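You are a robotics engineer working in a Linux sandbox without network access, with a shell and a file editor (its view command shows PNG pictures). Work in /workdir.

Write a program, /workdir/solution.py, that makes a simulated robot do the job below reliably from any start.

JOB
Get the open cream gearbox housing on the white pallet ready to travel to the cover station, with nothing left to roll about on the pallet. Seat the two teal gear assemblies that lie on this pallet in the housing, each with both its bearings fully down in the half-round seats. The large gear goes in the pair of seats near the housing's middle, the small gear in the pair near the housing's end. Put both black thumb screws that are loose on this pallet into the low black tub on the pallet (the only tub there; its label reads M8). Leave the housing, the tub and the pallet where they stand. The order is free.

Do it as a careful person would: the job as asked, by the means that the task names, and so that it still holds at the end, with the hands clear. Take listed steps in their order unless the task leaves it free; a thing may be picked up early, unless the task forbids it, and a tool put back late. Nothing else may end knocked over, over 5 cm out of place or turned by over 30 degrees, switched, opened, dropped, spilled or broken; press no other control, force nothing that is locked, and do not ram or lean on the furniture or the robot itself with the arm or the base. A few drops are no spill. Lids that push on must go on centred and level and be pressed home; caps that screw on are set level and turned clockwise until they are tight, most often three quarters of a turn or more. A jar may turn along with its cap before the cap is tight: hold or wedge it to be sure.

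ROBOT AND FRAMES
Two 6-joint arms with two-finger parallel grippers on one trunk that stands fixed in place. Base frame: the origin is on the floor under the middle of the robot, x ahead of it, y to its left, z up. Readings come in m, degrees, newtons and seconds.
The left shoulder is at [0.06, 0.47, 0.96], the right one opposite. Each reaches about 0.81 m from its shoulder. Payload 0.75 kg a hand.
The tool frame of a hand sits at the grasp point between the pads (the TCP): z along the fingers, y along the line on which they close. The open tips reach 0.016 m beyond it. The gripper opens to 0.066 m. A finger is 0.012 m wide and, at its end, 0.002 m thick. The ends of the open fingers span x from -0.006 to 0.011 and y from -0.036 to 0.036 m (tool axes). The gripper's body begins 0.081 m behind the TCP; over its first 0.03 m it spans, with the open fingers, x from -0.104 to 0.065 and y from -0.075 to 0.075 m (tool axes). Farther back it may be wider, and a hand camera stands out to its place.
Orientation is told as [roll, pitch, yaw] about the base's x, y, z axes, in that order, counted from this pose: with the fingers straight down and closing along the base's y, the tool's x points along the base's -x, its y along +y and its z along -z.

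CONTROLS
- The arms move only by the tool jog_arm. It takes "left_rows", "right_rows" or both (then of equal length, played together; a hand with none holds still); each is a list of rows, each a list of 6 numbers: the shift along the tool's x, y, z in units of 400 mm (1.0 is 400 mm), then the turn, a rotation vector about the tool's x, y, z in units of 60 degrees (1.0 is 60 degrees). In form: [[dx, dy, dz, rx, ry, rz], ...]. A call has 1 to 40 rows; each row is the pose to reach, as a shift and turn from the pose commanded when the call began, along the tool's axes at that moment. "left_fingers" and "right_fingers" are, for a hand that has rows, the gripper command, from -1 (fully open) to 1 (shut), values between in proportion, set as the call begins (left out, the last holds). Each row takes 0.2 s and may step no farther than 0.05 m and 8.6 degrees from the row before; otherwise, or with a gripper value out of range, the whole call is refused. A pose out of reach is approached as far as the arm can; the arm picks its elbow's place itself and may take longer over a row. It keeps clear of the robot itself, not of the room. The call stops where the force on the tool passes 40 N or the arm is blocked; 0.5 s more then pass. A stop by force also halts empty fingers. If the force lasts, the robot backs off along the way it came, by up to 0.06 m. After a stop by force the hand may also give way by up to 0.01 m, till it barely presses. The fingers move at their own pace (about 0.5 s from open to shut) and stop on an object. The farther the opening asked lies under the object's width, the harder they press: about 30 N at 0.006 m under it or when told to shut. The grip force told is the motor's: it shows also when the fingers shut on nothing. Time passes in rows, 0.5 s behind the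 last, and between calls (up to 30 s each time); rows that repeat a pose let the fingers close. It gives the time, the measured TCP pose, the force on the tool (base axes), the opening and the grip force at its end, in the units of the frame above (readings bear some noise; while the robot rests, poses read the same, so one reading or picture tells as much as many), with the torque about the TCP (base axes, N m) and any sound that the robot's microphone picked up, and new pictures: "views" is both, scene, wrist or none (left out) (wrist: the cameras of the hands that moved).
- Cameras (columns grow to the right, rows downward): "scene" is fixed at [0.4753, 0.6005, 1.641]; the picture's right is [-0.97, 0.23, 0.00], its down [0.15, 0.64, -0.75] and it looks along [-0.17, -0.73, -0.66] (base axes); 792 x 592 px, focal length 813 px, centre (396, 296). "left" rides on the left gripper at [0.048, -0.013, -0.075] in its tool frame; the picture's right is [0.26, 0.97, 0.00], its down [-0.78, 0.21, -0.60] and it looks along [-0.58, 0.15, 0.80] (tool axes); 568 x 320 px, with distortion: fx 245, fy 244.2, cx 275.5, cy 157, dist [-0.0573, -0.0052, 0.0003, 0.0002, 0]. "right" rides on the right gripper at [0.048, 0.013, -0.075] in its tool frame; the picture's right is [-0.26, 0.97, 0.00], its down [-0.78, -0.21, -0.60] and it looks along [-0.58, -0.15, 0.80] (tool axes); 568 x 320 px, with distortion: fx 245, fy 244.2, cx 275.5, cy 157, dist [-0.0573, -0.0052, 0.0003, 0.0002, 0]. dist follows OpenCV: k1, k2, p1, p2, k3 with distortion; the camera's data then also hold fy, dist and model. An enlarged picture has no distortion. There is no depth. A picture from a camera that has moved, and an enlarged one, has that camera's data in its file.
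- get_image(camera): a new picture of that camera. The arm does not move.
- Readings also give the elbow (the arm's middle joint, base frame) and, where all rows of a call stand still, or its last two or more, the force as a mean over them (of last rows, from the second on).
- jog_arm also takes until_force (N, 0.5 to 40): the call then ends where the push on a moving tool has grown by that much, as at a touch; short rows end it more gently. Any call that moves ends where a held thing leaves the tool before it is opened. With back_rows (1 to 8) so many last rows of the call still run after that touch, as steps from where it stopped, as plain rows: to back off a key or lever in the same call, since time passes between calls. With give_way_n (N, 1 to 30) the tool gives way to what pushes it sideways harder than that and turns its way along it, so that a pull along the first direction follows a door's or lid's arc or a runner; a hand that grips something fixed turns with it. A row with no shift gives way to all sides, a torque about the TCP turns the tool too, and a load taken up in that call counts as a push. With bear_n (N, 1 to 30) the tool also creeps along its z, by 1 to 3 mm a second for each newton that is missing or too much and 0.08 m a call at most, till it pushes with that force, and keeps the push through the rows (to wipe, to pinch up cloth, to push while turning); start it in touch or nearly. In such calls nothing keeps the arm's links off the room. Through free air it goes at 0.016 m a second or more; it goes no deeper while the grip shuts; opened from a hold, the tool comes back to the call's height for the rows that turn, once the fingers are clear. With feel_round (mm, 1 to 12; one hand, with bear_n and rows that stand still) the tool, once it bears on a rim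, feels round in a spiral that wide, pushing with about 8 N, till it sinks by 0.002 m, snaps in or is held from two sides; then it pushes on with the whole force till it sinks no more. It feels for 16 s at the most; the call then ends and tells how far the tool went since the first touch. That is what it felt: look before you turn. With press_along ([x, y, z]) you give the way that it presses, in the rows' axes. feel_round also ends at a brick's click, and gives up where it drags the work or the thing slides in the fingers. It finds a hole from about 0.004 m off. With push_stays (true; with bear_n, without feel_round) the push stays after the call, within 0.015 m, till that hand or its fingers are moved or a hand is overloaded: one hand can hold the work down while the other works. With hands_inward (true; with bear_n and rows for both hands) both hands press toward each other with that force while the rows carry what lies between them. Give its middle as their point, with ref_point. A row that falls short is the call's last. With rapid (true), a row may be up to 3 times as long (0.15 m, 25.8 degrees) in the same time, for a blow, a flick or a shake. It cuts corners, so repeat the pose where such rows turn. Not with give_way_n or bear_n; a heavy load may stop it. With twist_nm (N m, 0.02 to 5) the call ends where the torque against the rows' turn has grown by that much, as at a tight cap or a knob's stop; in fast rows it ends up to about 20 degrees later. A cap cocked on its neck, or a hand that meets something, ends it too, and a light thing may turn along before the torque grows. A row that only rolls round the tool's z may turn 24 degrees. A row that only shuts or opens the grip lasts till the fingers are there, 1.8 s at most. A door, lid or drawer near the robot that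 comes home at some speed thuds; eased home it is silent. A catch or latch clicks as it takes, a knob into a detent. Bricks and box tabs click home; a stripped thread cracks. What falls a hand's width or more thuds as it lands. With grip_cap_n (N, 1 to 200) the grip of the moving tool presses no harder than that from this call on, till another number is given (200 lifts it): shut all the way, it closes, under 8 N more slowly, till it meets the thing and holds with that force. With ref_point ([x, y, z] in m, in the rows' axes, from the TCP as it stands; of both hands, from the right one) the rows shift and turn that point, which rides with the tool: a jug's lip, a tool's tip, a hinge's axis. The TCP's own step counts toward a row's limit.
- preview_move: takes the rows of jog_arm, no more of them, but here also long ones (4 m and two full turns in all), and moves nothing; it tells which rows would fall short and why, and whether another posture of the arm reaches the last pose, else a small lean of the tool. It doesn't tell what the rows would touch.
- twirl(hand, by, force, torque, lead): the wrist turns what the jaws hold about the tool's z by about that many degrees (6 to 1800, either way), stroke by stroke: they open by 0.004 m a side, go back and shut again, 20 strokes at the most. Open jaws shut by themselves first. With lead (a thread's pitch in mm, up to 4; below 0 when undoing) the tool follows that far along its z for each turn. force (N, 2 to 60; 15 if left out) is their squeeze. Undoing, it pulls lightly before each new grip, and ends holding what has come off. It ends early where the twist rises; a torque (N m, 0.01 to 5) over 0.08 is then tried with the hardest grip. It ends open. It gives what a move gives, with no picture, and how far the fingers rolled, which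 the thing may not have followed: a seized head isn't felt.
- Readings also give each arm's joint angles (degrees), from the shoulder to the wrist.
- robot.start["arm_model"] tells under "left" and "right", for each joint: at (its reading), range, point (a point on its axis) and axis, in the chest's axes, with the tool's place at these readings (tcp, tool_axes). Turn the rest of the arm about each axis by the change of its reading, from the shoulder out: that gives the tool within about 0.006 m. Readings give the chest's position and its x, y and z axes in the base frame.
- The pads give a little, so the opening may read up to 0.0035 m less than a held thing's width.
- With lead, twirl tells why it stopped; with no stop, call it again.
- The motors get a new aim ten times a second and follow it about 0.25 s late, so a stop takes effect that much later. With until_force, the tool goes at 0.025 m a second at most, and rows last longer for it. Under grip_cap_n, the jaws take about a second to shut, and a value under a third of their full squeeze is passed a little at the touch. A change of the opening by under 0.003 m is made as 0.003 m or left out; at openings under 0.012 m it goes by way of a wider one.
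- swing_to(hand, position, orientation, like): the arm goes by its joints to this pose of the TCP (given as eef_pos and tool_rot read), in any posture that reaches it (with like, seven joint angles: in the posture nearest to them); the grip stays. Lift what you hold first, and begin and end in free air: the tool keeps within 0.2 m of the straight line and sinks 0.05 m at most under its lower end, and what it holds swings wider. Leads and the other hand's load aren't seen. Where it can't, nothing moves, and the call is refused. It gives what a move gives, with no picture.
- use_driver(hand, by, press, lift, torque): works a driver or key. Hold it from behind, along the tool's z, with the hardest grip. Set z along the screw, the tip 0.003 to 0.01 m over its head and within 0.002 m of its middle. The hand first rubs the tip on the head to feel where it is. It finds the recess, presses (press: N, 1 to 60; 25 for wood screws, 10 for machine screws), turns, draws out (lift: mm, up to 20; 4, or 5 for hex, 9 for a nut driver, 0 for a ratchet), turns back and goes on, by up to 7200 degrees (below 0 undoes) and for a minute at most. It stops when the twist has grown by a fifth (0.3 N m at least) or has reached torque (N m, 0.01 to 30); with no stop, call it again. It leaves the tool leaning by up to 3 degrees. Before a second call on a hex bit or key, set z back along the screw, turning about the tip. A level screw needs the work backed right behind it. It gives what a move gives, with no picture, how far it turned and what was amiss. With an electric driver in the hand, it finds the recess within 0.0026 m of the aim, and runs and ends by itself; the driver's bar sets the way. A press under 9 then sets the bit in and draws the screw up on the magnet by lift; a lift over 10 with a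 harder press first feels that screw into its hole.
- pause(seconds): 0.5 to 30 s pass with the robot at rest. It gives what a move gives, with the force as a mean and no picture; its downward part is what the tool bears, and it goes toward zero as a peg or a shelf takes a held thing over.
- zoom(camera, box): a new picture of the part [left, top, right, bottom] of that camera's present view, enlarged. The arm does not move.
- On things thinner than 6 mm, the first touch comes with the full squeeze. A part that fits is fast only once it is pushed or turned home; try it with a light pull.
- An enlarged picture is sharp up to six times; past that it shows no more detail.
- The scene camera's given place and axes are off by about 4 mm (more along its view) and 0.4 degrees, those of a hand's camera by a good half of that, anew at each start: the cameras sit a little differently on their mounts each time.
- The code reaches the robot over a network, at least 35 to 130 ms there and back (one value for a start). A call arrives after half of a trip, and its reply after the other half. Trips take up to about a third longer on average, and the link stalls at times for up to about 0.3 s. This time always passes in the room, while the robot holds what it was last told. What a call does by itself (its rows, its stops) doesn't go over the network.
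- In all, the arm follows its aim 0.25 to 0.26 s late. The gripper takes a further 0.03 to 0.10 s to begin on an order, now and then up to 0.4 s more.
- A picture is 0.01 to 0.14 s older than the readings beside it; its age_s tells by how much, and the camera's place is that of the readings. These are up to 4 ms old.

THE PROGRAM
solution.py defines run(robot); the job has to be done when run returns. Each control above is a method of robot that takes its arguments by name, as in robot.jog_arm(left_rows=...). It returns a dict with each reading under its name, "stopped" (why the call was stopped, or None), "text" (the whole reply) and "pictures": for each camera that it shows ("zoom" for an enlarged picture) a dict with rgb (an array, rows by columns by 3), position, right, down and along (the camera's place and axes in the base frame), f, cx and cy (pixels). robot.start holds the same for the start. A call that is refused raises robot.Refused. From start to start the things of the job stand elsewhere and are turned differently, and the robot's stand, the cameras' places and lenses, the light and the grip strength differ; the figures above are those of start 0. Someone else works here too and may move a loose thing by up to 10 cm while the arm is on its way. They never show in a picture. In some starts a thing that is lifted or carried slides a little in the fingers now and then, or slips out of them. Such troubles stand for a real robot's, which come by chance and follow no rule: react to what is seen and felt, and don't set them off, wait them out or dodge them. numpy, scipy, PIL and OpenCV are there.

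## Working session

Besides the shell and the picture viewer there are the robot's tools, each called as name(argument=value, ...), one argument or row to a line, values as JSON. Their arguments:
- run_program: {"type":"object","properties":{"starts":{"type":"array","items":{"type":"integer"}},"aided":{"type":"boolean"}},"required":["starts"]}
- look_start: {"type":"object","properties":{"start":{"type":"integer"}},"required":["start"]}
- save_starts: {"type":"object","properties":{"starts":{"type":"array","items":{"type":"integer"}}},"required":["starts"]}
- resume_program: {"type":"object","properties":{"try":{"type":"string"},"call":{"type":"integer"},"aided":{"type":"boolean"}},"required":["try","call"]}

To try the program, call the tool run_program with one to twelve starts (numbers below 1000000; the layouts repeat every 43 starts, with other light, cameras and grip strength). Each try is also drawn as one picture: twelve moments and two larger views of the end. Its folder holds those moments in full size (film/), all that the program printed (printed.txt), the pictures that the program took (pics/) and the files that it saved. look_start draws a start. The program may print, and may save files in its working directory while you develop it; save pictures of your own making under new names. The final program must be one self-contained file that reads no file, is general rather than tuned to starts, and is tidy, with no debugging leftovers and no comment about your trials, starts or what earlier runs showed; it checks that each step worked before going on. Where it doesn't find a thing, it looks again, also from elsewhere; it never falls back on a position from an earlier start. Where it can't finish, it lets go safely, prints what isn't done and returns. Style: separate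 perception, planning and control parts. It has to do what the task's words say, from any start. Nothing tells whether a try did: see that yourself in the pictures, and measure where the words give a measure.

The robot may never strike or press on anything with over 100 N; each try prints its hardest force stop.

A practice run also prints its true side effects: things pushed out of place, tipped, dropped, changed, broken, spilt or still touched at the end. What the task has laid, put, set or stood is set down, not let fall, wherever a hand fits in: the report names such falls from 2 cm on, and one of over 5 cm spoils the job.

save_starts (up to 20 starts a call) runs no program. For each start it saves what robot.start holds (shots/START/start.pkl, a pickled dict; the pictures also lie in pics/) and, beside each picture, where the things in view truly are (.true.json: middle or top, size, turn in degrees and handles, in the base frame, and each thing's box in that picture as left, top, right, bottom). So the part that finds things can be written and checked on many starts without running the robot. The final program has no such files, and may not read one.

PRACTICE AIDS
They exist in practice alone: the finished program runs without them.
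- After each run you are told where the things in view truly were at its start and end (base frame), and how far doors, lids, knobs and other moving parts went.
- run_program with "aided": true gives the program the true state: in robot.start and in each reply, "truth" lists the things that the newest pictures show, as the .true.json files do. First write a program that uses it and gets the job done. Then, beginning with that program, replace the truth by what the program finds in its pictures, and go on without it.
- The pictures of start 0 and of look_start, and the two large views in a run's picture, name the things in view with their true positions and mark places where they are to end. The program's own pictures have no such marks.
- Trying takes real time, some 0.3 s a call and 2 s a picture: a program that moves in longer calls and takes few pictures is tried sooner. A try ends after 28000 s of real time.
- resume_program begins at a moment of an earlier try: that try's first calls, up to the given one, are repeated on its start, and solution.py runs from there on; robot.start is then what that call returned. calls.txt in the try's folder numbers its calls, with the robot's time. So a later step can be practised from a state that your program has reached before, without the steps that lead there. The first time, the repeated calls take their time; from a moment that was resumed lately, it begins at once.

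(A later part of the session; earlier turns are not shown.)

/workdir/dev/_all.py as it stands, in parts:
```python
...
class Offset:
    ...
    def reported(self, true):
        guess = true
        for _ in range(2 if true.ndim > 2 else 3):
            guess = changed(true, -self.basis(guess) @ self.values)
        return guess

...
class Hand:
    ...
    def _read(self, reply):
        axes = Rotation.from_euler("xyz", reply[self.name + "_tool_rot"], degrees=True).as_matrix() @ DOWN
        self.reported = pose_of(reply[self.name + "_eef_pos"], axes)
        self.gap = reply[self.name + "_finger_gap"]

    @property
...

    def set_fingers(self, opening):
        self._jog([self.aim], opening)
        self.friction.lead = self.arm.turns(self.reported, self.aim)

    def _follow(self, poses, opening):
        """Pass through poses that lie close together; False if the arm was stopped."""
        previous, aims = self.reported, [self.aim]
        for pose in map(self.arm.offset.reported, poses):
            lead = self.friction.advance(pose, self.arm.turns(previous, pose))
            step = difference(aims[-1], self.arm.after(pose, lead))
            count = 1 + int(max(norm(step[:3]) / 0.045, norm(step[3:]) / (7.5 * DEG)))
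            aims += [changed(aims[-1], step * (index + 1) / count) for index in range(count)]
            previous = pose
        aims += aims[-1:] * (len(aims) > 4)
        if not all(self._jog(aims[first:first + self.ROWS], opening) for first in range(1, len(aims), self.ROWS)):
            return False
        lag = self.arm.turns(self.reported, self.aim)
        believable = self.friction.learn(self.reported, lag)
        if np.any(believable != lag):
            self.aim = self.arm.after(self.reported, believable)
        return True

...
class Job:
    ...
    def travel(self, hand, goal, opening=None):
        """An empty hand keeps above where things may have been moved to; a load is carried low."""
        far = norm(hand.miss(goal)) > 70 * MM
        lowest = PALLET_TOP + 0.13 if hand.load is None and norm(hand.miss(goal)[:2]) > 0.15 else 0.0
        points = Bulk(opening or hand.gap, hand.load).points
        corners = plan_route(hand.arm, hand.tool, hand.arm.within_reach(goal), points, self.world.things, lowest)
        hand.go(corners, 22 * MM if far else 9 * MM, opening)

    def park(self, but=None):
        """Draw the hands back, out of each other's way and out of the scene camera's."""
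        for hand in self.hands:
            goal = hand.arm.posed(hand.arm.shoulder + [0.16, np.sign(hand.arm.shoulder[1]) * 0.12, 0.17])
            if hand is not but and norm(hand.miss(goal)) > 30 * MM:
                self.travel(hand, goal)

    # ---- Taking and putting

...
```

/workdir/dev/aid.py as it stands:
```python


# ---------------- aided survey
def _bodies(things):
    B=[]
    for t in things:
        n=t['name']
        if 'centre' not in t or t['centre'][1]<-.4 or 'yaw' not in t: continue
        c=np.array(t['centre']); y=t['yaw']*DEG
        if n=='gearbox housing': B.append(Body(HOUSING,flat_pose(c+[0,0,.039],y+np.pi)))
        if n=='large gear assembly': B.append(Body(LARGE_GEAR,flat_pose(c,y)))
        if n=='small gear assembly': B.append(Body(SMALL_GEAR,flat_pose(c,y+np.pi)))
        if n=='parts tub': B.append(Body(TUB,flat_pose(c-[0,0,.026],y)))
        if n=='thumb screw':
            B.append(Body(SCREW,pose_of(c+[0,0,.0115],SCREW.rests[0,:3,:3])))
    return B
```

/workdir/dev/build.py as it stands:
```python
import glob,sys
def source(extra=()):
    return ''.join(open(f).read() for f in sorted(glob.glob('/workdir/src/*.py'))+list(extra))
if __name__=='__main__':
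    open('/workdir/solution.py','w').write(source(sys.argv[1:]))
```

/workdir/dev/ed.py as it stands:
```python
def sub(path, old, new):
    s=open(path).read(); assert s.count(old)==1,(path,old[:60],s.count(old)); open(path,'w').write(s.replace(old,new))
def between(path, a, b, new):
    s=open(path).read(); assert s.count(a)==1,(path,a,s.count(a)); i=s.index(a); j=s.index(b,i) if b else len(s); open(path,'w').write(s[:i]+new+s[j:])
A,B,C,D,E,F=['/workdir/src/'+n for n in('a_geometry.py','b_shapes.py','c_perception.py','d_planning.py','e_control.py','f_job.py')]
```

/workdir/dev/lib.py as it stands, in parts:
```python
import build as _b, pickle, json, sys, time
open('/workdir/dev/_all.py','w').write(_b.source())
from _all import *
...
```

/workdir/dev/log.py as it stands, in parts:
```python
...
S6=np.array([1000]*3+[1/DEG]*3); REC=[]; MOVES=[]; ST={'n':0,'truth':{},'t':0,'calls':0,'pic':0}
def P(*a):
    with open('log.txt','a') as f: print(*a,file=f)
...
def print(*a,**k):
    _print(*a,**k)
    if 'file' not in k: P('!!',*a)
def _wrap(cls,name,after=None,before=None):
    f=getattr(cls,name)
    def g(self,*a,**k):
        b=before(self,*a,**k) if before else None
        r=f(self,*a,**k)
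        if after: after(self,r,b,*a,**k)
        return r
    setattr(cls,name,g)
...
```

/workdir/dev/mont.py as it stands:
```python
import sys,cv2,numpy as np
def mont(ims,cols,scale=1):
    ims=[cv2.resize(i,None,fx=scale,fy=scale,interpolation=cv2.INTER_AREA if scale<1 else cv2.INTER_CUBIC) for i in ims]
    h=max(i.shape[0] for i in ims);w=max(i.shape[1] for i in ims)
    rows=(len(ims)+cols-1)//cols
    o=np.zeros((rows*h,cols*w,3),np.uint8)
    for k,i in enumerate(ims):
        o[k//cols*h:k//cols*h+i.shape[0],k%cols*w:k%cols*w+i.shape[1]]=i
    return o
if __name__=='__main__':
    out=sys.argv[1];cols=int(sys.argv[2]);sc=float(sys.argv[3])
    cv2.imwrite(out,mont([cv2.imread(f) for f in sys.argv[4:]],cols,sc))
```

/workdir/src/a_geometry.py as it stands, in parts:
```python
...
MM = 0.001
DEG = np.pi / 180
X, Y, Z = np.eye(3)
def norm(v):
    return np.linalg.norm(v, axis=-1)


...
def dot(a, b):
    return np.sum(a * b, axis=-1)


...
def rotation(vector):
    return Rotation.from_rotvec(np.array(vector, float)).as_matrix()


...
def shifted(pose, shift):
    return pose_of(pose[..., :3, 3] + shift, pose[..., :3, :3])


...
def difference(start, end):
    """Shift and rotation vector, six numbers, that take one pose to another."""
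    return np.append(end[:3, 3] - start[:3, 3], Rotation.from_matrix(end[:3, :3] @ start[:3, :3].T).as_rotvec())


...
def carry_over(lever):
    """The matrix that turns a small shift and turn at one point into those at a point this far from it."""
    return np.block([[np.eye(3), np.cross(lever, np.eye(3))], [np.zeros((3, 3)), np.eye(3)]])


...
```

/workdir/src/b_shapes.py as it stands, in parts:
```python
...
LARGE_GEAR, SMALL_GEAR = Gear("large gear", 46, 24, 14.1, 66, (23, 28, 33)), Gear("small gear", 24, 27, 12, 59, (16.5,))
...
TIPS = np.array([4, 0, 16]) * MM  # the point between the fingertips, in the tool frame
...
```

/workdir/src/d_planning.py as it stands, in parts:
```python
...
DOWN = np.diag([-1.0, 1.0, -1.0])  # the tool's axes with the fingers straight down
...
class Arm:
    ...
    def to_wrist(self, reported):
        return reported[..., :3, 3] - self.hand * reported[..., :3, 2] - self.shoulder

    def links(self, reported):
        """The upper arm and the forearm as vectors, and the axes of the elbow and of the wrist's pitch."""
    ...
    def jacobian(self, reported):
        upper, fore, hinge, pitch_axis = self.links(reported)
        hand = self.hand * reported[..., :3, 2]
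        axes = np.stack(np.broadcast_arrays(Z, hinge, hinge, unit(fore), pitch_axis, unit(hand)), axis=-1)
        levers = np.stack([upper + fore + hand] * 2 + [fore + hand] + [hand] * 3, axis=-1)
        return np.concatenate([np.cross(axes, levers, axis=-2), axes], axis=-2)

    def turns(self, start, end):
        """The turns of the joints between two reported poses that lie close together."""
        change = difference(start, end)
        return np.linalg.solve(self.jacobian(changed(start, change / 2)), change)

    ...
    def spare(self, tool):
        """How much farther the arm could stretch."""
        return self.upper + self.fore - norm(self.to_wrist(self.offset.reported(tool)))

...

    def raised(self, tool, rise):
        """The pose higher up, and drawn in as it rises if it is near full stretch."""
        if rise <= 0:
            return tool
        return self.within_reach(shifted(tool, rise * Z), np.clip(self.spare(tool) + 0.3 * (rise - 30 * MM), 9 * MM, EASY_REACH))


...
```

run_program(
  starts=[3,2],
  aided=true,
)

```text
start 3: the program ran to its end; ended at 312 s after 151 calls; force stops 1, the hardest at 40 N; side effects: thumb screw was let fall 3 cm into its place; picture: runs/016_start3/film.png
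truly, at the start (base frame, m): small gear assembly middle [0.473, 0.177, 0.944], turned 180.0 degrees; near housing's input seat top [0.499, -0.068, 0.974], turned -177.0 degrees; large gear assembly middle [0.623, 0.152, 0.966], turned 180.0 degrees; near housing's output seat top [0.496, -0.002, 0.974], turned -177.0 degrees; thumb screw middle [0.353, 0.105, 0.937], turned -111.0 degrees; parts tub middle [0.642, -0.042, 0.946], turned -94.0 degrees; thumb screw middle [0.35, -0.074, 0.937], turned 162.0 degrees; track roller middle [0.36, -0.115, 0.88], turned to 0.0 degrees (shut 0.0, open 360.0); track roller middle [0.36, -0.16, 0.88], turned to 0.0 degrees (shut 0.0, open 360.0); gearbox housing middle [0.497, -0.016, 0.959], turned -177.0 degrees; input shaft middle [0.477, 0.177, 0.944], turned to -0.0 degrees (shut 0.0, open 360.0); track roller middle [0.36, 0.204, 0.88], turned to 0.0 degrees (shut 0.0, open 360.0); track roller middle [0.36, -0.206, 0.88], turned to 0.0 degrees (shut 0.0, open 360.0); track roller middle [0.36, 0.249, 0.88], turned to 0.0 degrees (shut 0.0, open 360.0); track roller middle [0.36, -0.251, 0.88], turned to 0.0 degrees (shut 0.0, open 360.0); track roller middle [0.36, 0.295, 0.88], turned to 0.0 degrees (shut 0.0, open 360.0)
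truly, at the end (base frame, m): small gear assembly middle [0.497, -0.068, 0.998], turned 4.0 degrees; near housing's input seat top [0.497, -0.068, 0.974], turned -177.0 degrees; large gear assembly middle [0.494, -0.002, 0.998], turned -177.0 degrees; near housing's output seat top [0.493, -0.002, 0.974], turned -177.0 degrees; thumb screw middle [0.651, -0.078, 0.931], turned -64.0 degrees; parts tub middle [0.642, -0.042, 0.946], turned -94.0 degrees; thumb screw middle [0.66, -0.028, 0.931], turned -179.0 degrees; gearbox cover middle [0.464, -0.669, 1.029], turned 180.0 degrees; track roller middle [0.36, -0.524, 0.88], turned to -0.0 degrees (shut 0.0, open 360.0); gearbox housing middle [0.464, -0.669, 0.959], turned 180.0 degrees; track roller middle [0.36, -0.479, 0.88], turned to 0.0 degrees (shut 0.0, open 360.0); track roller middle [0.36, -0.433, 0.88], turned to 0.0 degrees (shut 0.0, open 360.0); track roller middle [0.36, -0.388, 0.88], turned to 0.0 degrees (shut 0.0, open 360.0); track roller middle [0.36, -0.342, 0.88], turned to 0.0 degrees (shut 0.0, open 360.0); workpiece pallet middle [0.523, -0.678, 0.907], turned 180.0 degrees; track roller middle [0.36, 0.295, 0.88], turned to 0.0 degrees (shut 0.0, open 360.0)
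truly, parts that move: track roller turns from 0 (shut) to 360 (open) degrees: 0 at the start, 0 to 0 on the way, 0 at the end; track roller turns from 0 (shut) to 360 (open) degrees: 0 at the start, 0 to 0 on the way, 0 at the end; input shaft turns from 0 (shut) to 360 (open) degrees: -0 at the start, -68.7 to -0 on the way, -68.7 at the end; track roller turns from 0 (shut) to 360 (open) degrees: 0 at the start, -0.3 to 2 on the way, -0.3 at the end; track roller turns from 0 (shut) to 360 (open) degrees: 0 at the start, 0 to 0 on the way, 0 at the end; track roller turns from 0 (shut) to 360 (open) degrees: 0 at the start, 0 to 0 on the way, 0 at the end; track roller turns from 0 (shut) to 360 (open) degrees: 0 at the start, 0 to 0 on the way, 0 at the end; track roller turns from 0 (shut) to 360 (open) degrees: 0 at the start, 0 to 0 on the way, 0 at the end
Both gears are seated, and both screws are in the tub.

start 2: the program ran to its end; ended at 556 s after 305 calls; force stops 30, the hardest at 40 N; side effects: none; picture: runs/016_start2/film.png
truly, at the start (base frame, m): small gear assembly middle [0.523, 0.127, 0.944], turned 180.0 degrees; near housing's input seat top [0.495, -0.093, 0.974], turned 180.0 degrees; large gear assembly middle [0.673, 0.102, 0.966], turned 180.0 degrees; near housing's output seat top [0.495, -0.027, 0.974], turned 180.0 degrees; thumb screw middle [0.427, 0.107, 0.937], turned 134.0 degrees; parts tub middle [0.677, -0.064, 0.946], turned 100.0 degrees; thumb screw middle [0.392, -0.149, 0.937], turned 13.0 degrees; track roller middle [0.41, -0.165, 0.88], turned to 0.0 degrees (shut 0.0, open 360.0); gearbox housing middle [0.495, -0.041, 0.959], turned 180.0 degrees; track roller middle [0.41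, -0.21, 0.88], turned to 0.0 degrees (shut 0.0, open 360.0); track roller middle [0.41, -0.256, 0.88], turned to 0.0 degrees (shut 0.0, open 360.0); track roller middle [0.41, -0.301, 0.88], turned to 0.0 degrees (shut 0.0, open 360.0); track roller middle [0.41, -0.347, 0.88], turned to 0.0 degrees (shut 0.0, open 360.0); track roller middle [0.41, -0.392, 0.88], turned to 0.0 degrees (shut 0.0, open 360.0); workpiece pallet middle [0.573, -0.008, 0.907], turned 180.0 degrees; track roller middle [0.41, 0.154, 0.88], turned to 0.0 degrees (shut 0.0, open 360.0)
truly, at the end (base frame, m): small gear assembly middle [0.492, -0.109, 0.998], turned 178.0 degrees; near housing's input seat top [0.494, -0.109, 0.974], turned 178.0 degrees; large gear assembly middle [0.496, -0.043, 0.998], turned 178.0 degrees; near housing's output seat top [0.496, -0.043, 0.974], turned 178.0 degrees; thumb screw middle [0.693, -0.061, 0.931], turned -93.0 degrees; parts tub middle [0.677, -0.082, 0.946], turned 100.0 degrees; thumb screw middle [0.655, -0.124, 0.931], turned 123.0 degrees; track roller middle [0.41, -0.574, 0.88], turned to -0.0 degrees (shut 0.0, open 360.0); track roller middle [0.41, -0.529, 0.88], turned to 0.0 degrees (shut 0.0, open 360.0); track roller middle [0.41, -0.483, 0.88], turned to 0.0 degrees (shut 0.0, open 360.0); gearbox cover middle [0.514, -0.719, 1.029], turned 180.0 degrees; track roller middle [0.41, -0.438, 0.88], turned to 0.0 degrees (shut 0.0, open 360.0); gearbox housing middle [0.514, -0.719, 0.959], turned 180.0 degrees; track roller middle [0.41, -0.392, 0.88], turned to 0.0 degrees (shut 0.0, open 360.0); track roller middle [0.41, -0.347, 0.88], turned to 0.0 degrees (shut 0.0, open 360.0); track roller middle [0.41, -0.301, 0.88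], turned to 0.0 degrees (shut 0.0, open 360.0)
truly, parts that move: track roller turns from 0 (shut) to 360 (open) degrees: 0 at the start, -36.8 to 0 on the way, -20.7 at the end; track roller turns from 0 (shut) to 360 (open) degrees: 0 at the start, 0 to 0 on the way, 0 at the end; track roller turns from 0 (shut) to 360 (open) degrees: 0 at the start, 0 to 0 on the way, 0 at the end; track roller turns from 0 (shut) to 360 (open) degrees: 0 at the start, 0 to 0 on the way, 0 at the end; track roller turns from 0 (shut) to 360 (open) degrees: 0 at the start, 0 to 0 on the way, 0 at the end; track roller turns from 0 (shut) to 360 (open) degrees: 0 at the start, 0 to 0 on the way, 0 at the end; track roller turns from 0 (shut) to 360 (open) degrees: 0 at the start, -54.8 to 0.2 on the way, -54.8 at the end; track roller turns from 0 (shut) to 360 (open) degrees: -0 at the start, -0 to -0 on the way, -0 at the end
Setback: the left hand was stopped on its way.
Setback: there is no room to set the large gear down.
Both gears are seated, and both screws are in the tub.
```

```bash
cd /workdir && head -c 1500 runs/016_start2/stop.txt; echo; sed -n '/take large/,$p' runs/016_start2/log.txt | cut -c1-170 | grep -v "^look\|^find" | head -120; cat > dev/u8.py <<'EOF'
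from lib import *
for d in sys.argv[1:]:
  R,M=pickle.load(open(d+'/rec.pkl','rb'))
  for h in('left','right'):
    A=ARMS[h]; L=[];T=[]
    for n,s,g,e,a0,a1,Lr,k,load,ok,F in M:
        if n!=h: continue
        if not ok: break
        L.append(A.turns(e,a1)/DEG); T.append(A.jacobian(e).T@F)
    L,T=np.array(L),np.array(T)
    print(d,h,len(L))
    for j in range(6):
        c=np.polyfit(L[:,j],T[:,j],1); print('  j%d'%j,c,'res %.2f'%np.std(T[:,j]-np.polyval(c,L[:,j])),'lag',np.percentile(L[:,j],[0,10,90,100]))
EOF
cd dev; python u8.py ../runs/016_start*
```

```text
time_s: 365.3
left_eef_pos: [0.6687, 0.1359, 1.0108]
left_tool_rot: [2.8, 66.7, 114.0]
left_ft_force: [-18.7, 5.5, -3.3]
left_torque: [-0.08, 0.1, 0.05]
left_finger_gap: 0.024
left_gripper_force: 33.0
left_joint angles: [16.7, 49.8, 0.0, 43.8, 63.7, 54.2, 104.2]
left_elbow: [0.3161, 0.3929, 1.1079]
right_eef_pos: [0.228, -0.5951, 1.1272]
right_tool_rot: [2.4, -2.6, -33.4]
right_ft_force: [0.9, 1.9, -0.5]
right_torque: [-0.12, 0.03, -0.09]
right_finger_gap: 0.0657
right_gripper_force: 0.0
right_joint angles: [-39.2, -28.3, 0.0, 104.0, 2.7, 102.0, -5.3]
right_elbow: [-0.0089, -0.4129, 1.2521]
left joints allow a turn about the tool's z of: [280.0, -70.0]
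chest position: [0.0, -0.0, 0.96]
chest axes: [[1.0, 0.0, -0.0001], [0.0, 1.0, 0.0], [0.0001, 0.0, 1.0]]
stops so far: 1, the hardest at 40 N
stopped in row 4 (left hand): the force on the tool passed its limit at 40 N (the readings are from after the stop); the commanded pose is now the measured one

time_s: 366.5
left_eef_pos: [0.6694, 0.1373, 1.0124]
left_tool_rot: [2.4, 67.5, 113.9]
left_ft_force: [-1.5, -0.3, -0.7]
left_torque: [-0.09, -0.05, 0.31]
left_finger_gap: 0.024
left_gripper_force: 33.3
left_joint angles: [16.5, 49.4, 0.0, 44.6, 64.9, 53.7, 103.1]
left_elbow: [0.3159, 0.3939, 1.11]
right_eef_pos: [0.228, -0.5951, 1.1273]
right_tool_rot: [2.4, -2.7, -33.4]
right_ft_force: [1.5, 1.3, -1.0]
right_torque: [-0.13, 0.03, -0.06]
right_finger_gap: 0.0657
right_gripper_force: 0.1
right_joint angles: [-39.2, -28.3, 0.0, 103
== take large gear left t343
  mv 32 miss [ 1.4 -1.3  8.2] 0.7deg |F| 7 sp52 gap 51.9
  mv  7 miss [ 0.2 -0.6  6.6] 0.8deg |F|25 sp39 gap 51.9
  mv  4 miss [ 0.8 -0.3  3.6] 0.8deg |F|27 sp27 gap 51.9
  mv  2 miss [-1.4  0.5  2. ] 0.2deg |F|28 sp25 gap 51.9
  settled [-1.4  0.5  2. ] (2, 2, 2.5)
  settled [0.1 1.  2.7] (2.5, 2.5, 3)
  STOP row 4 ( he force on the tool passed it spare 24
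  mv  4 miss [  1.5  -1.1 -28.1] 1.3deg |F|20 sp24 gap 24.0
  STOP row 4 ( he force on the tool passed it spare 26
  mv  4 miss [  2.5  -0.3 -26.1] 0.7deg |F| 2 sp26 gap 24.0
  STOP row 6 ( he force on the tool passed it spare 24
  mv  4 miss [ -1.4  -1.3 -19.8] 1.9deg |F|11 sp24 gap 24.0
  STOP row 4 ( he force on the tool passed it spare 26
  mv  3 miss [  1.5   1.2 -26.5] 1.2deg |F|16 sp26 gap 24.0
  STOP row 6 ( he force on the tool passed it spare 23
  mv  4 miss [  2.   -1.  -12.9] 0.5deg |F|14 sp23 gap 24.0
  STOP row 3 ( he force on the tool passed it spare 23
  mv  2 miss [  0.5  -1.1 -16.2] 0.9deg |F| 8 sp23 gap 24.0
  STOP row 4 ( he force on the tool passed it spare 25
  mv  3 miss [ -0.8   0.  -22.8] 1.5deg |F| 4 sp25 gap 24.0
  mv  4 miss [ 2.3  0.3 -8.1] 0.7deg |F|33 sp22 gap 24.0
  STOP row 2 ( he force on the tool passed it spare 23
  mv  2 miss [  0.4   0.5 -14.8] 1.3deg |F|25 sp23 gap 24.0
  STOP row 3 ( he force on the tool passed it spare 23
  mv  2 miss [ -0.7   0.2 -15.9] 1.5deg |F|28 sp23 gap 24.0
  STOP row 3 ( he force on the tool passed it spare 25
  mv  2 miss [ -2.4   1.  -22.1] 2.2deg |F|18 sp25 gap 24.0
  STOP row 5 ( he force on the tool passed it spare 23
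  mv  3 miss [  0.3   0.8 -15.6] 1.3deg |F| 5 sp23 gap 24.0
  STOP row 4 ( he force on the tool passed it spare 24
  mv  3 miss [ -1.2  -0.1 -17.4] 1.5deg |F| 9 sp24 gap 24.0
  STOP row 5 ( he force on the tool passed it spare 23
  mv  3 miss [ -0.4   1.3 -15.2] 1.4deg |F|17 sp23 gap 24.0
  STOP row 3 ( he force on the tool passed it spare 27
  mv  2 miss [ -3.8   1.  -26. ] 2.1deg |F|18 sp27 gap 24.0
  mv  4 miss [ 2.   1.  -2.4] 0.6deg |F|26 sp22 gap 24.0
== put large gear left t386
  rest 0.7 [-56.4  -0.1   0.  138.1] [488.  -27.6 998.2] sp43 [178.7 147.4  -8.6 184.3 116.8  -8.1]
  STOP row 2 ( he force on the tool passed it spare 23
  mv 13 miss [159.6  64.3 -84.8] 21.7deg |F|24 sp23 gap 24.0
  STOP row 3 ( he force on the tool passed it spare 24
  mv 13 miss [158.7  67.7 -92.9] 21.6deg |F|20 sp24 gap 24.0
  STOP row 3 ( he force on the tool passed it spare 26
  mv 14 miss [ 153.6   68.8 -102.2] 21.0deg |F|23 sp26 gap 24.0
  STOP row 3 ( he force on the tool passed it spare 28
  mv 14 miss [ 153.3   69.7 -102.6] 21.5deg |F| 6 sp28 gap 24.0
  STOP row 4 ( he force on the tool passed it spare 28
  mv 14 miss [ 150.8   69.1 -102.7] 20.8deg |F| 4 sp28 gap 24.0
  STOP row 3 ( he force on the tool passed it spare 28
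  mv 14 miss [ 152.9   71.3 -100.3] 21.4deg |F| 5 sp28 gap 24.0
  STOP row 3 ( he force on the tool passed it spare 29
  mv 14 miss [ 151.2   70.9 -101. ] 21.2deg |F| 4 sp29 gap 24.0
  STOP row 3 ( he force on the tool passed it spare 29
  mv 14 miss [ 149.5   70.8 -100.8] 21.0deg |F| 3 sp29 gap 24.0
!! Setback: the left hand was stopped on its way.
== put_back large gear left t396
== set_down large gear left t396
!! Setback: there is no room to set the large gear down.
  mv  2 miss [-0.2 -1.5  6.2] 1.1deg |F|17 sp31 gap 24.0
  mv  1 miss [ 1.  -2.1  5. ] 1.5deg |F| 6 sp31 gap 24.0
  mv  2 miss [-3.3  2.6 -2.2] 1.3deg |F| 8 sp30 gap 37.8
  mv  1 miss [ 1.8 -0.3  9.8] 1.1deg |F| 6 sp28 gap 37.8
  mv  2 miss [-0.  -1.4 18.5] 2.3deg |F|28 sp25 gap 37.8
  mv 33 miss [-8.3 -2.3 -1.6] 1.5deg |F| 5 sp189 gap 37.8
scene 54 t409 housi 0.96/439 [-0.1 -2.7  0.1] | tub 0.81/161 [-0.6  0.4 -0. ] | small 0.73/196 [ 0.2  0.1 -0. ] missing []
  bearings small [-1.9  0.1 -0.3 -1.9 -0.3 -0.5] True
== take large gear left t409
  mv 32 miss [ -9.  -10.1 -12.9] 1.4deg |F| 7 sp63 gap 45.9
  mv  6 miss [ -4.7 -10.1  -0. ] 1.3deg |F|22 sp44 gap 45.9
  mv  3 miss [ -4.5 -10.9   1.9] 1.3deg |F|26 sp34 gap 45.9
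  mv  2 miss [-0.9 -2.6 -0.5] 0.9deg |F|22 sp32 gap 45.9
  mv  1 miss [-0.7  0.3 -2.8] 0.4deg |F| 2 sp33 gap 45.9
  settled [-0.6  0.2 -2.5] (2, 2, 2.5)
  settled [ 0.3  1.4 -2.1] (2.5, 2.5, 3)
  mv  4 miss [ -1.8   1.6 -11.8] 1.4deg |F|31 sp30 gap 23.7
  STOP row 2 ( he force on the tool passed it spare 27
  mv  2 miss [-0.3  0.8 -0.1] 0.6deg |F| 3 sp27 gap 23.7
  mv  1 miss [ 1.7  3.3 -4.5] 0.7deg |F|26 sp28 gap 23.7
  mv  1 miss [0.5 1.6 0. ] 0.5deg |F|11 sp29 gap 23.7
== put large gear left t436
  rest 1.4 [-49.7  -0.2   0.  137.7] [487.9 -29.9 998.2] sp38 [162.4 156.4  -6.5 167.9 126.   -5.3]
  STOP row 3 ( he force on the tool passed it spare 29
  mv 17 miss [210.4 142.7 -78. ] 21.1deg |F| 8 sp29 gap 23.7
  STOP row 4 ( he force on the tool passed it spare 29
  mv 17 miss [206.6 144.9 -77.8] 20.8deg |F| 1 sp29 gap 23.7
  STOP row 3 ( he force on the tool passed it spare 33
  mv 17 miss [203.3 146.8 -88.8] 20.9deg |F|27 sp33 gap 23.7
  STOP row 5 ( he force on the tool passed it spare 29
  mv 18 miss [204.8 145.9 -61.3] 20.9deg |F| 8 sp29 gap 23.7
  STOP row 3 ( he force on the tool passed it spare 30
  mv 16 miss [203.8 145.6 -61. ] 21.3deg |F| 2 sp30 gap 23.7
  STOP row 4 ( he force on the tool passed it spare 30
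  mv 16 miss [200.9 146.9 -53.6] 21.1deg |F| 8 sp30 gap 23.7
  STOP row 4 ( he force on the tool passed it spare 31
  mv 16 miss [195.8 148.6 -37. ] 21.1deg |F| 9 sp31 gap 23.7
  mv 15 miss [ 3.4 -0.5  9.2] 1.4deg |F|27 sp41 gap 23.7
== set_down large gear left t450
  rest 1.4 [-51.6  -0.3   0.  137.4] [487.9 -29.9 998.2] sp43 [-45.5  -0.1  79.7 -45.5  -0.3  78. ]
  mv  9 miss [ 7.7  2.3 -2. ] 0.4deg |F|23 sp25 gap 23.7
  rest 1.4 [-51.   -0.    0.  137.8] [487.9 -29.9 998.2] sp42 [ 8.9  3.2 40.5  8.9  2.7 40.1]
  mv  2 miss [-2.3  3.2 -1.1] 0.7deg |F|34 sp34 gap 23.7
  mv  1 miss [-0.3  0.7 -1.4] 0.5deg |F|35 sp34 gap 23.7
  settled [-0.4  1.1 -1. ] (0.8, 2, 3)
  mv 21 miss [2.6 1.7 1.7] 0.9deg |F| 9 sp40 gap 23.7
  bearings large [ 1.9  4.5 14.6  2.   3.4 12. ] True
  mv  2 miss [-0.8 -0.3  5.1] 0.8deg |F|20 sp40 gap 24.6
  mv  1 miss [-0.8 -2.2  4.6] 1.5deg |F|13 sp39 gap 24.6
  mv  1 miss [-0.7 -0.5  1.8] 0.5deg |F|22 sp38 gap 24.6
  settled [-0.6 -0.6  1.7] (2, 2, 2.5)
  bearings large [ 1.8 -1.4 15.4  2.1 -5.5  8.8] False
  mv  4 miss [ 6.5  0.4 -9.6] 1.7deg |F|33 sp25 gap 23.7
  mv  2 miss [-0.2  0.7 -5.5] 0.6deg |F|36 sp29 gap 23.7
  mv  1 miss [ 4.9  5.4 -2.2] 0.9deg |F|36 sp30 gap 23.7
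  rest 3.0 [-53.4   1.1   0.  137. ] [492.  -41.6 998.2] sp40 [ 3.   9.  33.9  3.   7.2 33.1]
  mv 11 miss [-0.2 -0.5 -1.6] 0.3deg |F|30 sp52 gap 23.7
  mv  9 miss [  6.3   4.9 -12.6] 1.8deg |F| 6 sp27 gap 23.7
  rest 2.9 [-52.9   1.    0.  136.6] [492.7 -41.6 998.2] sp39 [ 5.1  7.  26.3  5.1  5.5 29.1]
  mv  1 miss [-1.  -0.7 -6.2] 0.5deg |F|11 sp29 gap 23.7
  mv  1 miss [ 1.3  0.3 -1.8] 0.8deg |F|12 sp28 gap 23.7
../runs/016_start2 left 29
  j0 [ 2.76 -0.23] res 2.02 lag [-0.24 -0.03  0.42  0.68]
  j1 [-1.33 -0.43] res 1.95 lag [-3.87 -3.07  0.17  0.57]
  j2 [-3.35 -0.44] res 2.69 lag [-1.56 -1.05  0.31  0.77]
  j3 [-0.17  0.05] res 0.49 lag [-1.4  -1.38 -0.05  0.32]
  j4 [-0.7  0.3] res 3.05 lag [-0.46 -0.34  0.44  0.74]
  j5 [-0.03  0.01] res 0.05 lag [-0.64 -0.43  0.48  0.88]
../runs/016_start2 right 47
  j0 [ 0.14 -0.06] res 1.68 lag [-0.42 -0.25  0.69  0.85]
  j1 [-1.05  0.29] res 2.20 lag [-2.89 -2.52  0.55  1.13]
  j2 [-4.64  1.13] res 3.37 lag [-1.13 -0.66  0.56  1.29]
  j3 [-0.55 -0.1 ] res 0.44 lag [-0.84 -0.71  0.48  0.78]
  j4 [0.81 1.18] res 3.29 lag [-1.4  -1.03 -0.28 -0.15]
  j5 [ 0.   -0.01] res 0.06 lag [-0.99 -0.35  0.83  1.34]
../runs/016_start3 left 12
  j0 [0.97 0.29] res 1.90 lag [-0.85 -0.76  0.23  0.26]
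  j1 [-1.37 -0.08] res 1.97 lag [-3.13 -2.2   0.85  0.89]
  j2 [-4.97  0.57] res 2.69 lag [-0.81 -0.74  0.48  0.53]
  j3 [-0.38 -0.  ] res 0.36 lag [-1.21 -0.81  0.33  0.45]
  j4 [4.23 3.87] res 2.65 lag [-1.33 -1.11 -0.52 -0.44]
  j5 [-0.  0.] res 0.04 lag [-1.24 -0.98  0.69  0.95]
../runs/016_start3 right 30
  j0 [ 0.41 -0.23] res 1.55 lag [-0.85 -0.7   0.62  0.85]
  j1 [-1.12 -0.22] res 2.15 lag [-2.7  -2.27  0.74  0.85]
  j2 [-3.79  1.18] res 2.87 lag [-1.05 -0.85  0.7   1.1 ]
  j3 [-0.16  0.07] res 0.31 lag [-0.87 -0.5   0.34  0.66]
  j4 [1.68 1.63] res 2.87 lag [-1.42 -1.06 -0.32 -0.21]
  j5 [ 0.02 -0.01] res 0.06 lag [-0.81 -0.56  0.93  1.39]
```

```bash
cd /workdir && cat > dev/u8.py <<'EOF'
from lib import *
for d in sys.argv[1:]:
  R,M=pickle.load(open(d+'/rec.pkl','rb'))
  for h in('left','right'):
    A=ARMS[h]; L=[];T=[];T2=[];S=[]
    for n,s,g,e,a0,a1,Lr,k,load,ok,F in M:
        if n!=h: continue
        if not ok: break
        u,f,hi,p=A.links(e); L.append(A.turns(e,a1)/DEG); T.append([Z@np.cross(u+f,F[:3]),hi@np.cross(u+f,F[:3]),hi@np.cross(f,F[:3])]); S.append((1000*A.spare(e),norm(F[:3]),u@np.cross(-Z,hi),k,load is not None and load[0]=='l'))
    L,T=np.array(L),np.array(T)
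    print(d,h,len(L))
    for j in range(3):
        c=np.polyfit(L[:,j],T[:,j],1); print('  j%d'%j,c,'res %.2f'%np.std(T[:,j]-np.polyval(c,L[:,j])),'lag',np.percentile(L[:,j],[0,10,90,100]))
    if h=='left' and d[-1]=='2': print(np.hstack([L[:,:3],T,np.array(S)]))
print(A.upper,A.fore,A.hand)
EOF
cd dev; python u8.py ../runs/016_start*
```

```text
../runs/016_start2 left 29
  j0 [-0.66  0.22] res 0.41 lag [-0.24 -0.03  0.42  0.68]
  j1 [-2.36 -1.85] res 1.26 lag [-3.87 -3.07  0.17  0.57]
  j2 [-1.79 -0.02] res 1.20 lag [-1.56 -1.05  0.31  0.77]
[[ -0.24  -0.73   0.41   0.04   1.93  -1.53 184.38  12.26  -0.08  11.     0.  ]
 [  0.42  -0.28  -1.03   0.57  -2.08   1.78  43.37  25.23   0.18  28.     0.  ]
 [  0.44  -0.28  -0.72   0.06  -1.91  -0.73  43.08   3.91   0.18  22.     0.  ]
 [  0.68   0.56  -0.34  -0.09  -0.74   2.15 185.14  11.69  -0.09  26.     0.  ]
 [  0.26  -0.08  -0.99   0.44  -1.79   1.93  43.32  25.27   0.18  25.     0.  ]
 [ -0.03   0.57  -0.39  -0.21   0.28   1.42 185.     6.02  -0.09  25.     0.  ]
 [ -0.03  -1.8    0.49   0.61   1.84  -1.61  49.72  21.26   0.2   28.     0.  ]
 [ -0.01  -0.34   0.24   0.09  -2.83  -0.12  56.65  11.27   0.21   7.     0.  ]
 [  0.02  -0.04   0.29   0.4   -2.15  -1.72  60.94   6.37   0.21   3.     0.  ]
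 [  0.07  -0.44   0.07   0.62  -1.76  -0.04  60.72   7.16   0.21   1.     0.  ]
 [  0.13  -2.64  -1.02  -0.07   5.01   3.29  51.14  11.26   0.21   4.     0.  ]
 [  0.24  -2.94  -1.12  -0.59   5.72   2.53  50.77  10.66   0.21   1.     0.  ]
 [  0.39  -3.06  -0.68  -0.75   5.78   3.13  50.4   10.75   0.21   1.     0.  ]
 [  0.04  -0.87  -0.17   0.39  -0.68  -1.21  34.6    8.8    0.22  10.     0.  ]
 [  0.21  -0.87  -0.27  -0.35  -0.68   2.47  27.37  31.25   0.23   6.     0.  ]
 [  0.37  -0.59  -0.05   0.37  -1.55  -1.14  28.68   4.95   0.24   2.     0.  ]
 [  0.17  -3.87   0.15   0.14   6.29   2.17  26.43  15.24   0.24   2.     0.  ]
 [  0.41  -3.38  -0.22  -0.38   6.12   0.72  26.71  28.04   0.24   1.     0.  ]
 [  0.04  -3.12  -0.47   0.06   5.75   0.07  26.71  32.78   0.24   1.     0.  ]
 [  0.19  -2.99  -0.79   0.41   6.2    2.1   36.54  14.31   0.23  23.     0.  ]
 [  0.14  -0.45  -0.09   1.18  -1.14  -1.16  37.93   6.44   0.24   2.     0.  ]
 [  0.16  -0.51  -1.56  -0.21  -0.13   1.97  34.14  20.24   0.24   2.     0.  ]
 [  0.43  -2.32  -0.66  -0.7    4.42   0.02  40.09  21.55   0.22   6.     0.  ]
 [  0.27  -2.42  -0.86   0.4    4.56   0.9   33.58  15.82   0.21   6.     0.  ]
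 [  0.18   0.38  -0.33  -0.16  -0.78   2.43 181.55  13.15  -0.09  32.     0.  ]
 [  0.03  -0.35   0.77   0.34  -2.57  -1.93  51.39   7.16   0.23  32.     0.  ]
 [ -0.    -0.32  -0.5    0.63  -2.48   1.38  39.02  24.81   0.25   7.     0.  ]
 [  0.02  -0.21  -0.94  -0.03  -2.9    0.92  27.23  26.76   0.26   4.     0.  ]
 [ -0.04   0.12  -1.36   0.03  -2.87   0.96  24.82  28.21   0.27   2.     0.  ]]
../runs/016_start2 right 47
  j0 [-0.19  0.08] res 0.55 lag [-0.42 -0.25  0.69  0.85]
  j1 [-2.41 -1.37] res 0.84 lag [-2.89 -2.52  0.55  1.13]
  j2 [-1.49  0.6 ] res 1.58 lag [-1.13 -0.66  0.56  1.29]
../runs/016_start3 left 12
  j0 [0.29 0.16] res 0.40 lag [-0.85 -0.76  0.23  0.26]
  j1 [-2.16 -0.79] res 0.66 lag [-3.13 -2.2   0.85  0.89]
  j2 [-1.96  0.19] res 1.70 lag [-0.81 -0.74  0.48  0.53]
../runs/016_start3 right 30
  j0 [-0.06  0.09] res 0.30 lag [-0.85 -0.7   0.62  0.85]
  j1 [-2.43 -1.36] res 1.03 lag [-2.7  -2.27  0.74  0.85]
  j2 [-1.86  0.53] res 1.27 lag [-1.05 -0.85  0.7   1.1 ]
0.3058485572959271 0.3000320982828338 0.19981594030507177
```

```bash
cd /workdir && cat > dev/u9.py <<'EOF'
from lib import *
import glob
rows=collections.defaultdict(list)
for d in sorted(glob.glob('/workdir/runs/01[1-9]*')):
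  try: R,M=pickle.load(open(d+'/rec.pkl','rb'))
  except Exception: continue
  for h in('left','right'):
    A=ARMS[h]; k0=0
    for n,s,g,e,a0,a1,Lr,k,load,ok,*F in M:
        if n!=h: continue
        if not ok: break
        if k>9: continue
        lag=A.turns(e,a1)/DEG; mv=A.turns(s,e)/DEG; J=A.jacobian(e); u,f,hi,p=A.links(e)
        lever=(carry_over(e[:3,:3]@(TIPS+.01*Z))@J)[2]; span=dot(np.cross(u,-Z),hi)
        for j in range(6):
            if abs(mv[j])>.4: rows[j].append((np.sign(mv[j]),lever[j],span,{'l':2,'s':1}.get((load or '-')[0],0),lag[j],hash(d+h),J[2,j]))
for j in range(6):
    a=np.array(rows[j]); 
    for sg in(-1,1):
        b=a[a[:,0]==sg]; Xm=np.stack([np.ones(len(b)),b[:,2] if j==1 else b[:,1]*(j>1),b[:,1]*(b[:,3]==1),b[:,1]*(b[:,3]==2)],1)
        c=np.linalg.lstsq(Xm,b[:,4],rcond=1e-4)[0]; r=b[:,4]-Xm@c
        per=[np.mean(r[(b[:,5]==x)]) for x in set(b[:,5]) if (b[:,5]==x).sum()>3]
        print(j,sg,len(b),(b[:,3]==1).sum(),(b[:,3]==2).sum(),c,'res %.2f'%r.std(),'between runs %.2f'%np.std(per),'mean lever %.2f'%b[:,1].mean())
EOF
cd dev; python u9.py
```

```text
0 -1 121 12 6 [-0.15  0.    0.    0.  ] res 0.41 between runs 0.39 mean lever 0.00
0 1 35 3 2 [0.22 0.   0.   0.  ] res 0.33 between runs 0.31 mean lever 0.00
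1 -1 78 14 9 [-0.49 -7.86  0.58  1.16] res 0.39 between runs 0.27 mean lever -0.59
1 1 148 15 4 [ 0.89 -3.    0.55 -0.82] res 0.34 between runs 0.21 mean lever -0.59
2 -1 163 23 9 [-0.28  0.26  0.44 -0.37] res 0.54 between runs 0.27 mean lever -0.40
2 1 129 22 18 [-0.22 -1.73  0.38  0.52] res 0.40 between runs 0.24 mean lever -0.39
3 -1 91 18 16 [-0.14  1.09  3.51  1.02] res 0.43 between runs 0.36 mean lever -0.03
3 1 137 25 11 [0.12 0.88 3.14 1.87] res 0.39 between runs 0.25 mean lever -0.05
4 -1 178 29 20 [-0.53  2.21 -2.   -0.84] res 0.38 between runs 0.28 mean lever -0.08
4 1 117 17 7 [0.08 3.64 2.24 2.49] res 0.41 between runs 0.33 mean lever -0.08
5 -1 150 27 9 [ -0.13 154.5   31.32  24.19] res 0.35 between runs 0.16 mean lever -0.00
5 1 110 25 19 [  0.08 499.94  96.21 186.33] res 0.35 between runs 0.20 mean lever -0.00
```

```bash
cd /workdir && cat > /tmp/e.py <<'EOF'
import sys; sys.path.insert(0,'/workdir/dev')
from ed import *
sub(D,'''    def raised(self, tool, rise):''','''    def straightened(self, reported, shoulder, elbow):
        """The reported pose, turned as before, with the shoulder raised and the elbow straightened by these angles."""
        upper, fore, hinge, _ = self.links(reported)
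        return shifted(reported, rotation(-shoulder * hinge) @ (upper + rotation(-elbow * hinge) @ fore) - upper - fore)

    def tack(self, start, path, tight):
        """Reported poses along a path. Where the reach to spare is tight, friction reads as a great force
        if the shoulder rises while the elbow bends; so there the two take turns, which leads above the path."""
        poses, owed = [], 0.0
        for previous, pose in zip([start] + path, path):
            shoulder, elbow = self.turns(previous, pose)[1:3]
            if self.upper + self.fore - norm(self.to_wrist(previous)) < tight and shoulder < -0.15 * DEG:
                owed += max(elbow - 0.15 * shoulder, 0)
            poses.append(self.straightened(pose, 0.35 * DEG * (owed > 0), owed))
            if owed > 4 * DEG or (owed and pose is path[-1]):
                poses += [self.straightened(pose, 0, share * owed) for share in (0.8, 0.4, 0)]
                owed = 0.0
        return poses

    def raised(self, tool, rise):''')
sub(E,'''        for pose in map(self.arm.offset.reported, poses):''','''        tight = (38 if self.load and self.load.shape is LARGE_GEAR else 26) * MM
        for pose in self.arm.tack(previous, [self.arm.offset.reported(pose) for pose in poses], tight):''')
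sub(E,'''        self.gap = reply[self.name + "_finger_gap"]
''','''        self.gap, self.joints = reply[self.name + "_finger_gap"], list(reply[self.name + "_joint angles"])
''')
sub(E,'''    def set_fingers(self, opening):''','''    def confirm_aim(self):
        """Name the arm's aim outright, in free air: rows only ever shift it, and a stop leaves it uncertain."""
        angles = Rotation.from_matrix(self.aim[:3, :3] @ DOWN).as_euler("xyz", degrees=True)
        self._read(self.robot.swing_to(hand=self.name, position=self.aim[:3, 3].tolist(), orientation=angles.tolist(), like=self.joints))
        self.friction.lead = self.arm.turns(self.reported, self.aim)

    def set_fingers(self, opening):''')
sub(F,'''                self.travel(hand, goal)
''','''                self.travel(hand, goal)
                hand.confirm_aim()
''')
EOF
python /tmp/e.py; python - <<'EOF'
import pickle; s=pickle.load(open('/workdir/shots/4/start.pkl','rb')); print([k for k in s])
EOF
cat >> dev/log.py <<'EOF'
def _ca(self,r,b): P('  confirm',difference(b,self.reported)*S6,'lag',self.friction.lead/DEG,'t%.1f'%ST['t']); open('swing.txt','a').write(ST['reply']['text'][-300:]+'\n')
if hasattr(Hand,'confirm_aim'): _wrap(Hand,'confirm_aim',_ca,lambda self:self.reported)
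EOF
python dev/build.py dev/log.py dev/aid.py
```

```text
['stopped', 'text', 'time_s', 'left_eef_pos', 'left_tool_rot', 'left_ft_force', 'left_torque', 'left_finger_gap', 'left_gripper_force', 'left_joint angles', 'left_elbow', 'right_eef_pos', 'right_tool_rot', 'right_ft_force', 'right_torque', 'right_finger_gap', 'right_gripper_force', 'right_joint angles', 'right_elbow', 'chest position', 'chest axes', 'pictures', 'arm_model']
```

run_program(
  starts=[2],
  aided=true,
)

```text
start 2: the program ran to its end; ended at 945 s after 593 calls; force stops 83, the hardest at 40 N; side effects: none; picture: runs/017_start2/film.png
truly, at the start (base frame, m): small gear assembly middle [0.523, 0.127, 0.944], turned 180.0 degrees; near housing's input seat top [0.495, -0.093, 0.974], turned 180.0 degrees; large gear assembly middle [0.673, 0.102, 0.966], turned 180.0 degrees; near housing's output seat top [0.495, -0.027, 0.974], turned 180.0 degrees; thumb screw middle [0.427, 0.107, 0.937], turned 134.0 degrees; parts tub middle [0.677, -0.064, 0.946], turned 100.0 degrees; thumb screw middle [0.392, -0.149, 0.937], turned 13.0 degrees; track roller middle [0.41, -0.165, 0.88], turned to 0.0 degrees (shut 0.0, open 360.0); gearbox housing middle [0.495, -0.041, 0.959], turned 180.0 degrees; track roller middle [0.41, -0.21, 0.88], turned to 0.0 degrees (shut 0.0, open 360.0); track roller middle [0.41, -0.256, 0.88], turned to 0.0 degrees (shut 0.0, open 360.0); track roller middle [0.41, -0.301, 0.88], turned to 0.0 degrees (shut 0.0, open 360.0); track roller middle [0.41, -0.347, 0.88], turned to 0.0 degrees (shut 0.0, open 360.0); track roller middle [0.41, -0.392, 0.88], turned to 0.0 degrees (shut 0.0, open 360.0); workpiece pallet middle [0.573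, -0.008, 0.907], turned 180.0 degrees; track roller middle [0.41, 0.154, 0.88], turned to 0.0 degrees (shut 0.0, open 360.0)
truly, at the end (base frame, m): small gear assembly middle [0.492, -0.09, 0.998], turned 179.0 degrees; near housing's input seat top [0.492, -0.09, 0.974], turned 179.0 degrees; large gear assembly middle [0.685, 0.116, 0.966], turned -158.0 degrees; near housing's output seat top [0.493, -0.024, 0.974], turned 179.0 degrees; thumb screw middle [0.695, -0.06, 0.931], turned 141.0 degrees; parts tub middle [0.677, -0.063, 0.946], turned 100.0 degrees; track roller middle [0.41, -0.574, 0.88], turned to -0.0 degrees (shut 0.0, open 360.0); track roller middle [0.41, -0.529, 0.88], turned to 0.0 degrees (shut 0.0, open 360.0); track roller middle [0.41, -0.483, 0.88], turned to 0.0 degrees (shut 0.0, open 360.0); gearbox cover middle [0.514, -0.719, 1.029], turned 180.0 degrees; track roller middle [0.41, -0.438, 0.88], turned to 0.0 degrees (shut 0.0, open 360.0); gearbox housing middle [0.514, -0.719, 0.959], turned 180.0 degrees; track roller middle [0.41, -0.392, 0.88], turned to 0.0 degrees (shut 0.0, open 360.0); track roller middle [0.41, -0.347, 0.88], turned to 0.0 degrees (shut 0.0, open 360.0); track roller middle [0.41, -0.301, 0.88], turned to 0.0 degrees (shut 0.0, open 360.0); workpiece pallet middle [0.573, -0.728, 0.907], turned 180.0 degrees
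truly, parts that move: track roller turns from 0 (shut) to 360 (open) degrees: 0 at the start, 0 to 0 on the way, 0 at the end; track roller turns from 0 (shut) to 360 (open) degrees: 0 at the start, 0 to 0 on the way, 0 at the end; track roller turns from 0 (shut) to 360 (open) degrees: 0 at the start, 0 to 0 on the way, 0 at the end; track roller turns from 0 (shut) to 360 (open) degrees: 0 at the start, 0 to 0 on the way, 0 at the end; track roller turns from 0 (shut) to 360 (open) degrees: 0 at the start, 0 to 0 on the way, 0 at the end; track roller turns from 0 (shut) to 360 (open) degrees: 0 at the start, 0 to 0 on the way, 0 at the end; track roller turns from 0 (shut) to 360 (open) degrees: 0 at the start, 0 to 11.3 on the way, 7 at the end; track roller turns from 0 (shut) to 360 (open) degrees: -0 at the start, -0 to -0 on the way, -0 at the end
Setback: the left hand was stopped on its way.
Setback: there is no room to set the large gear down.
Setback: the left hand was stopped on its way.
Setback: the left hand was stopped on its way.
Setback: the left hand was stopped on its way.
Setback: the left hand was stopped on its way.
Setback: the left hand was stopped on its way.
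Setback: the left hand was stopped on its way.
Setback: the left hand was stopped on its way.
Setback: the left hand was stopped on its way.
Setback: the left hand was stopped on its way.
Not done: the large gear is not in its seats.
```

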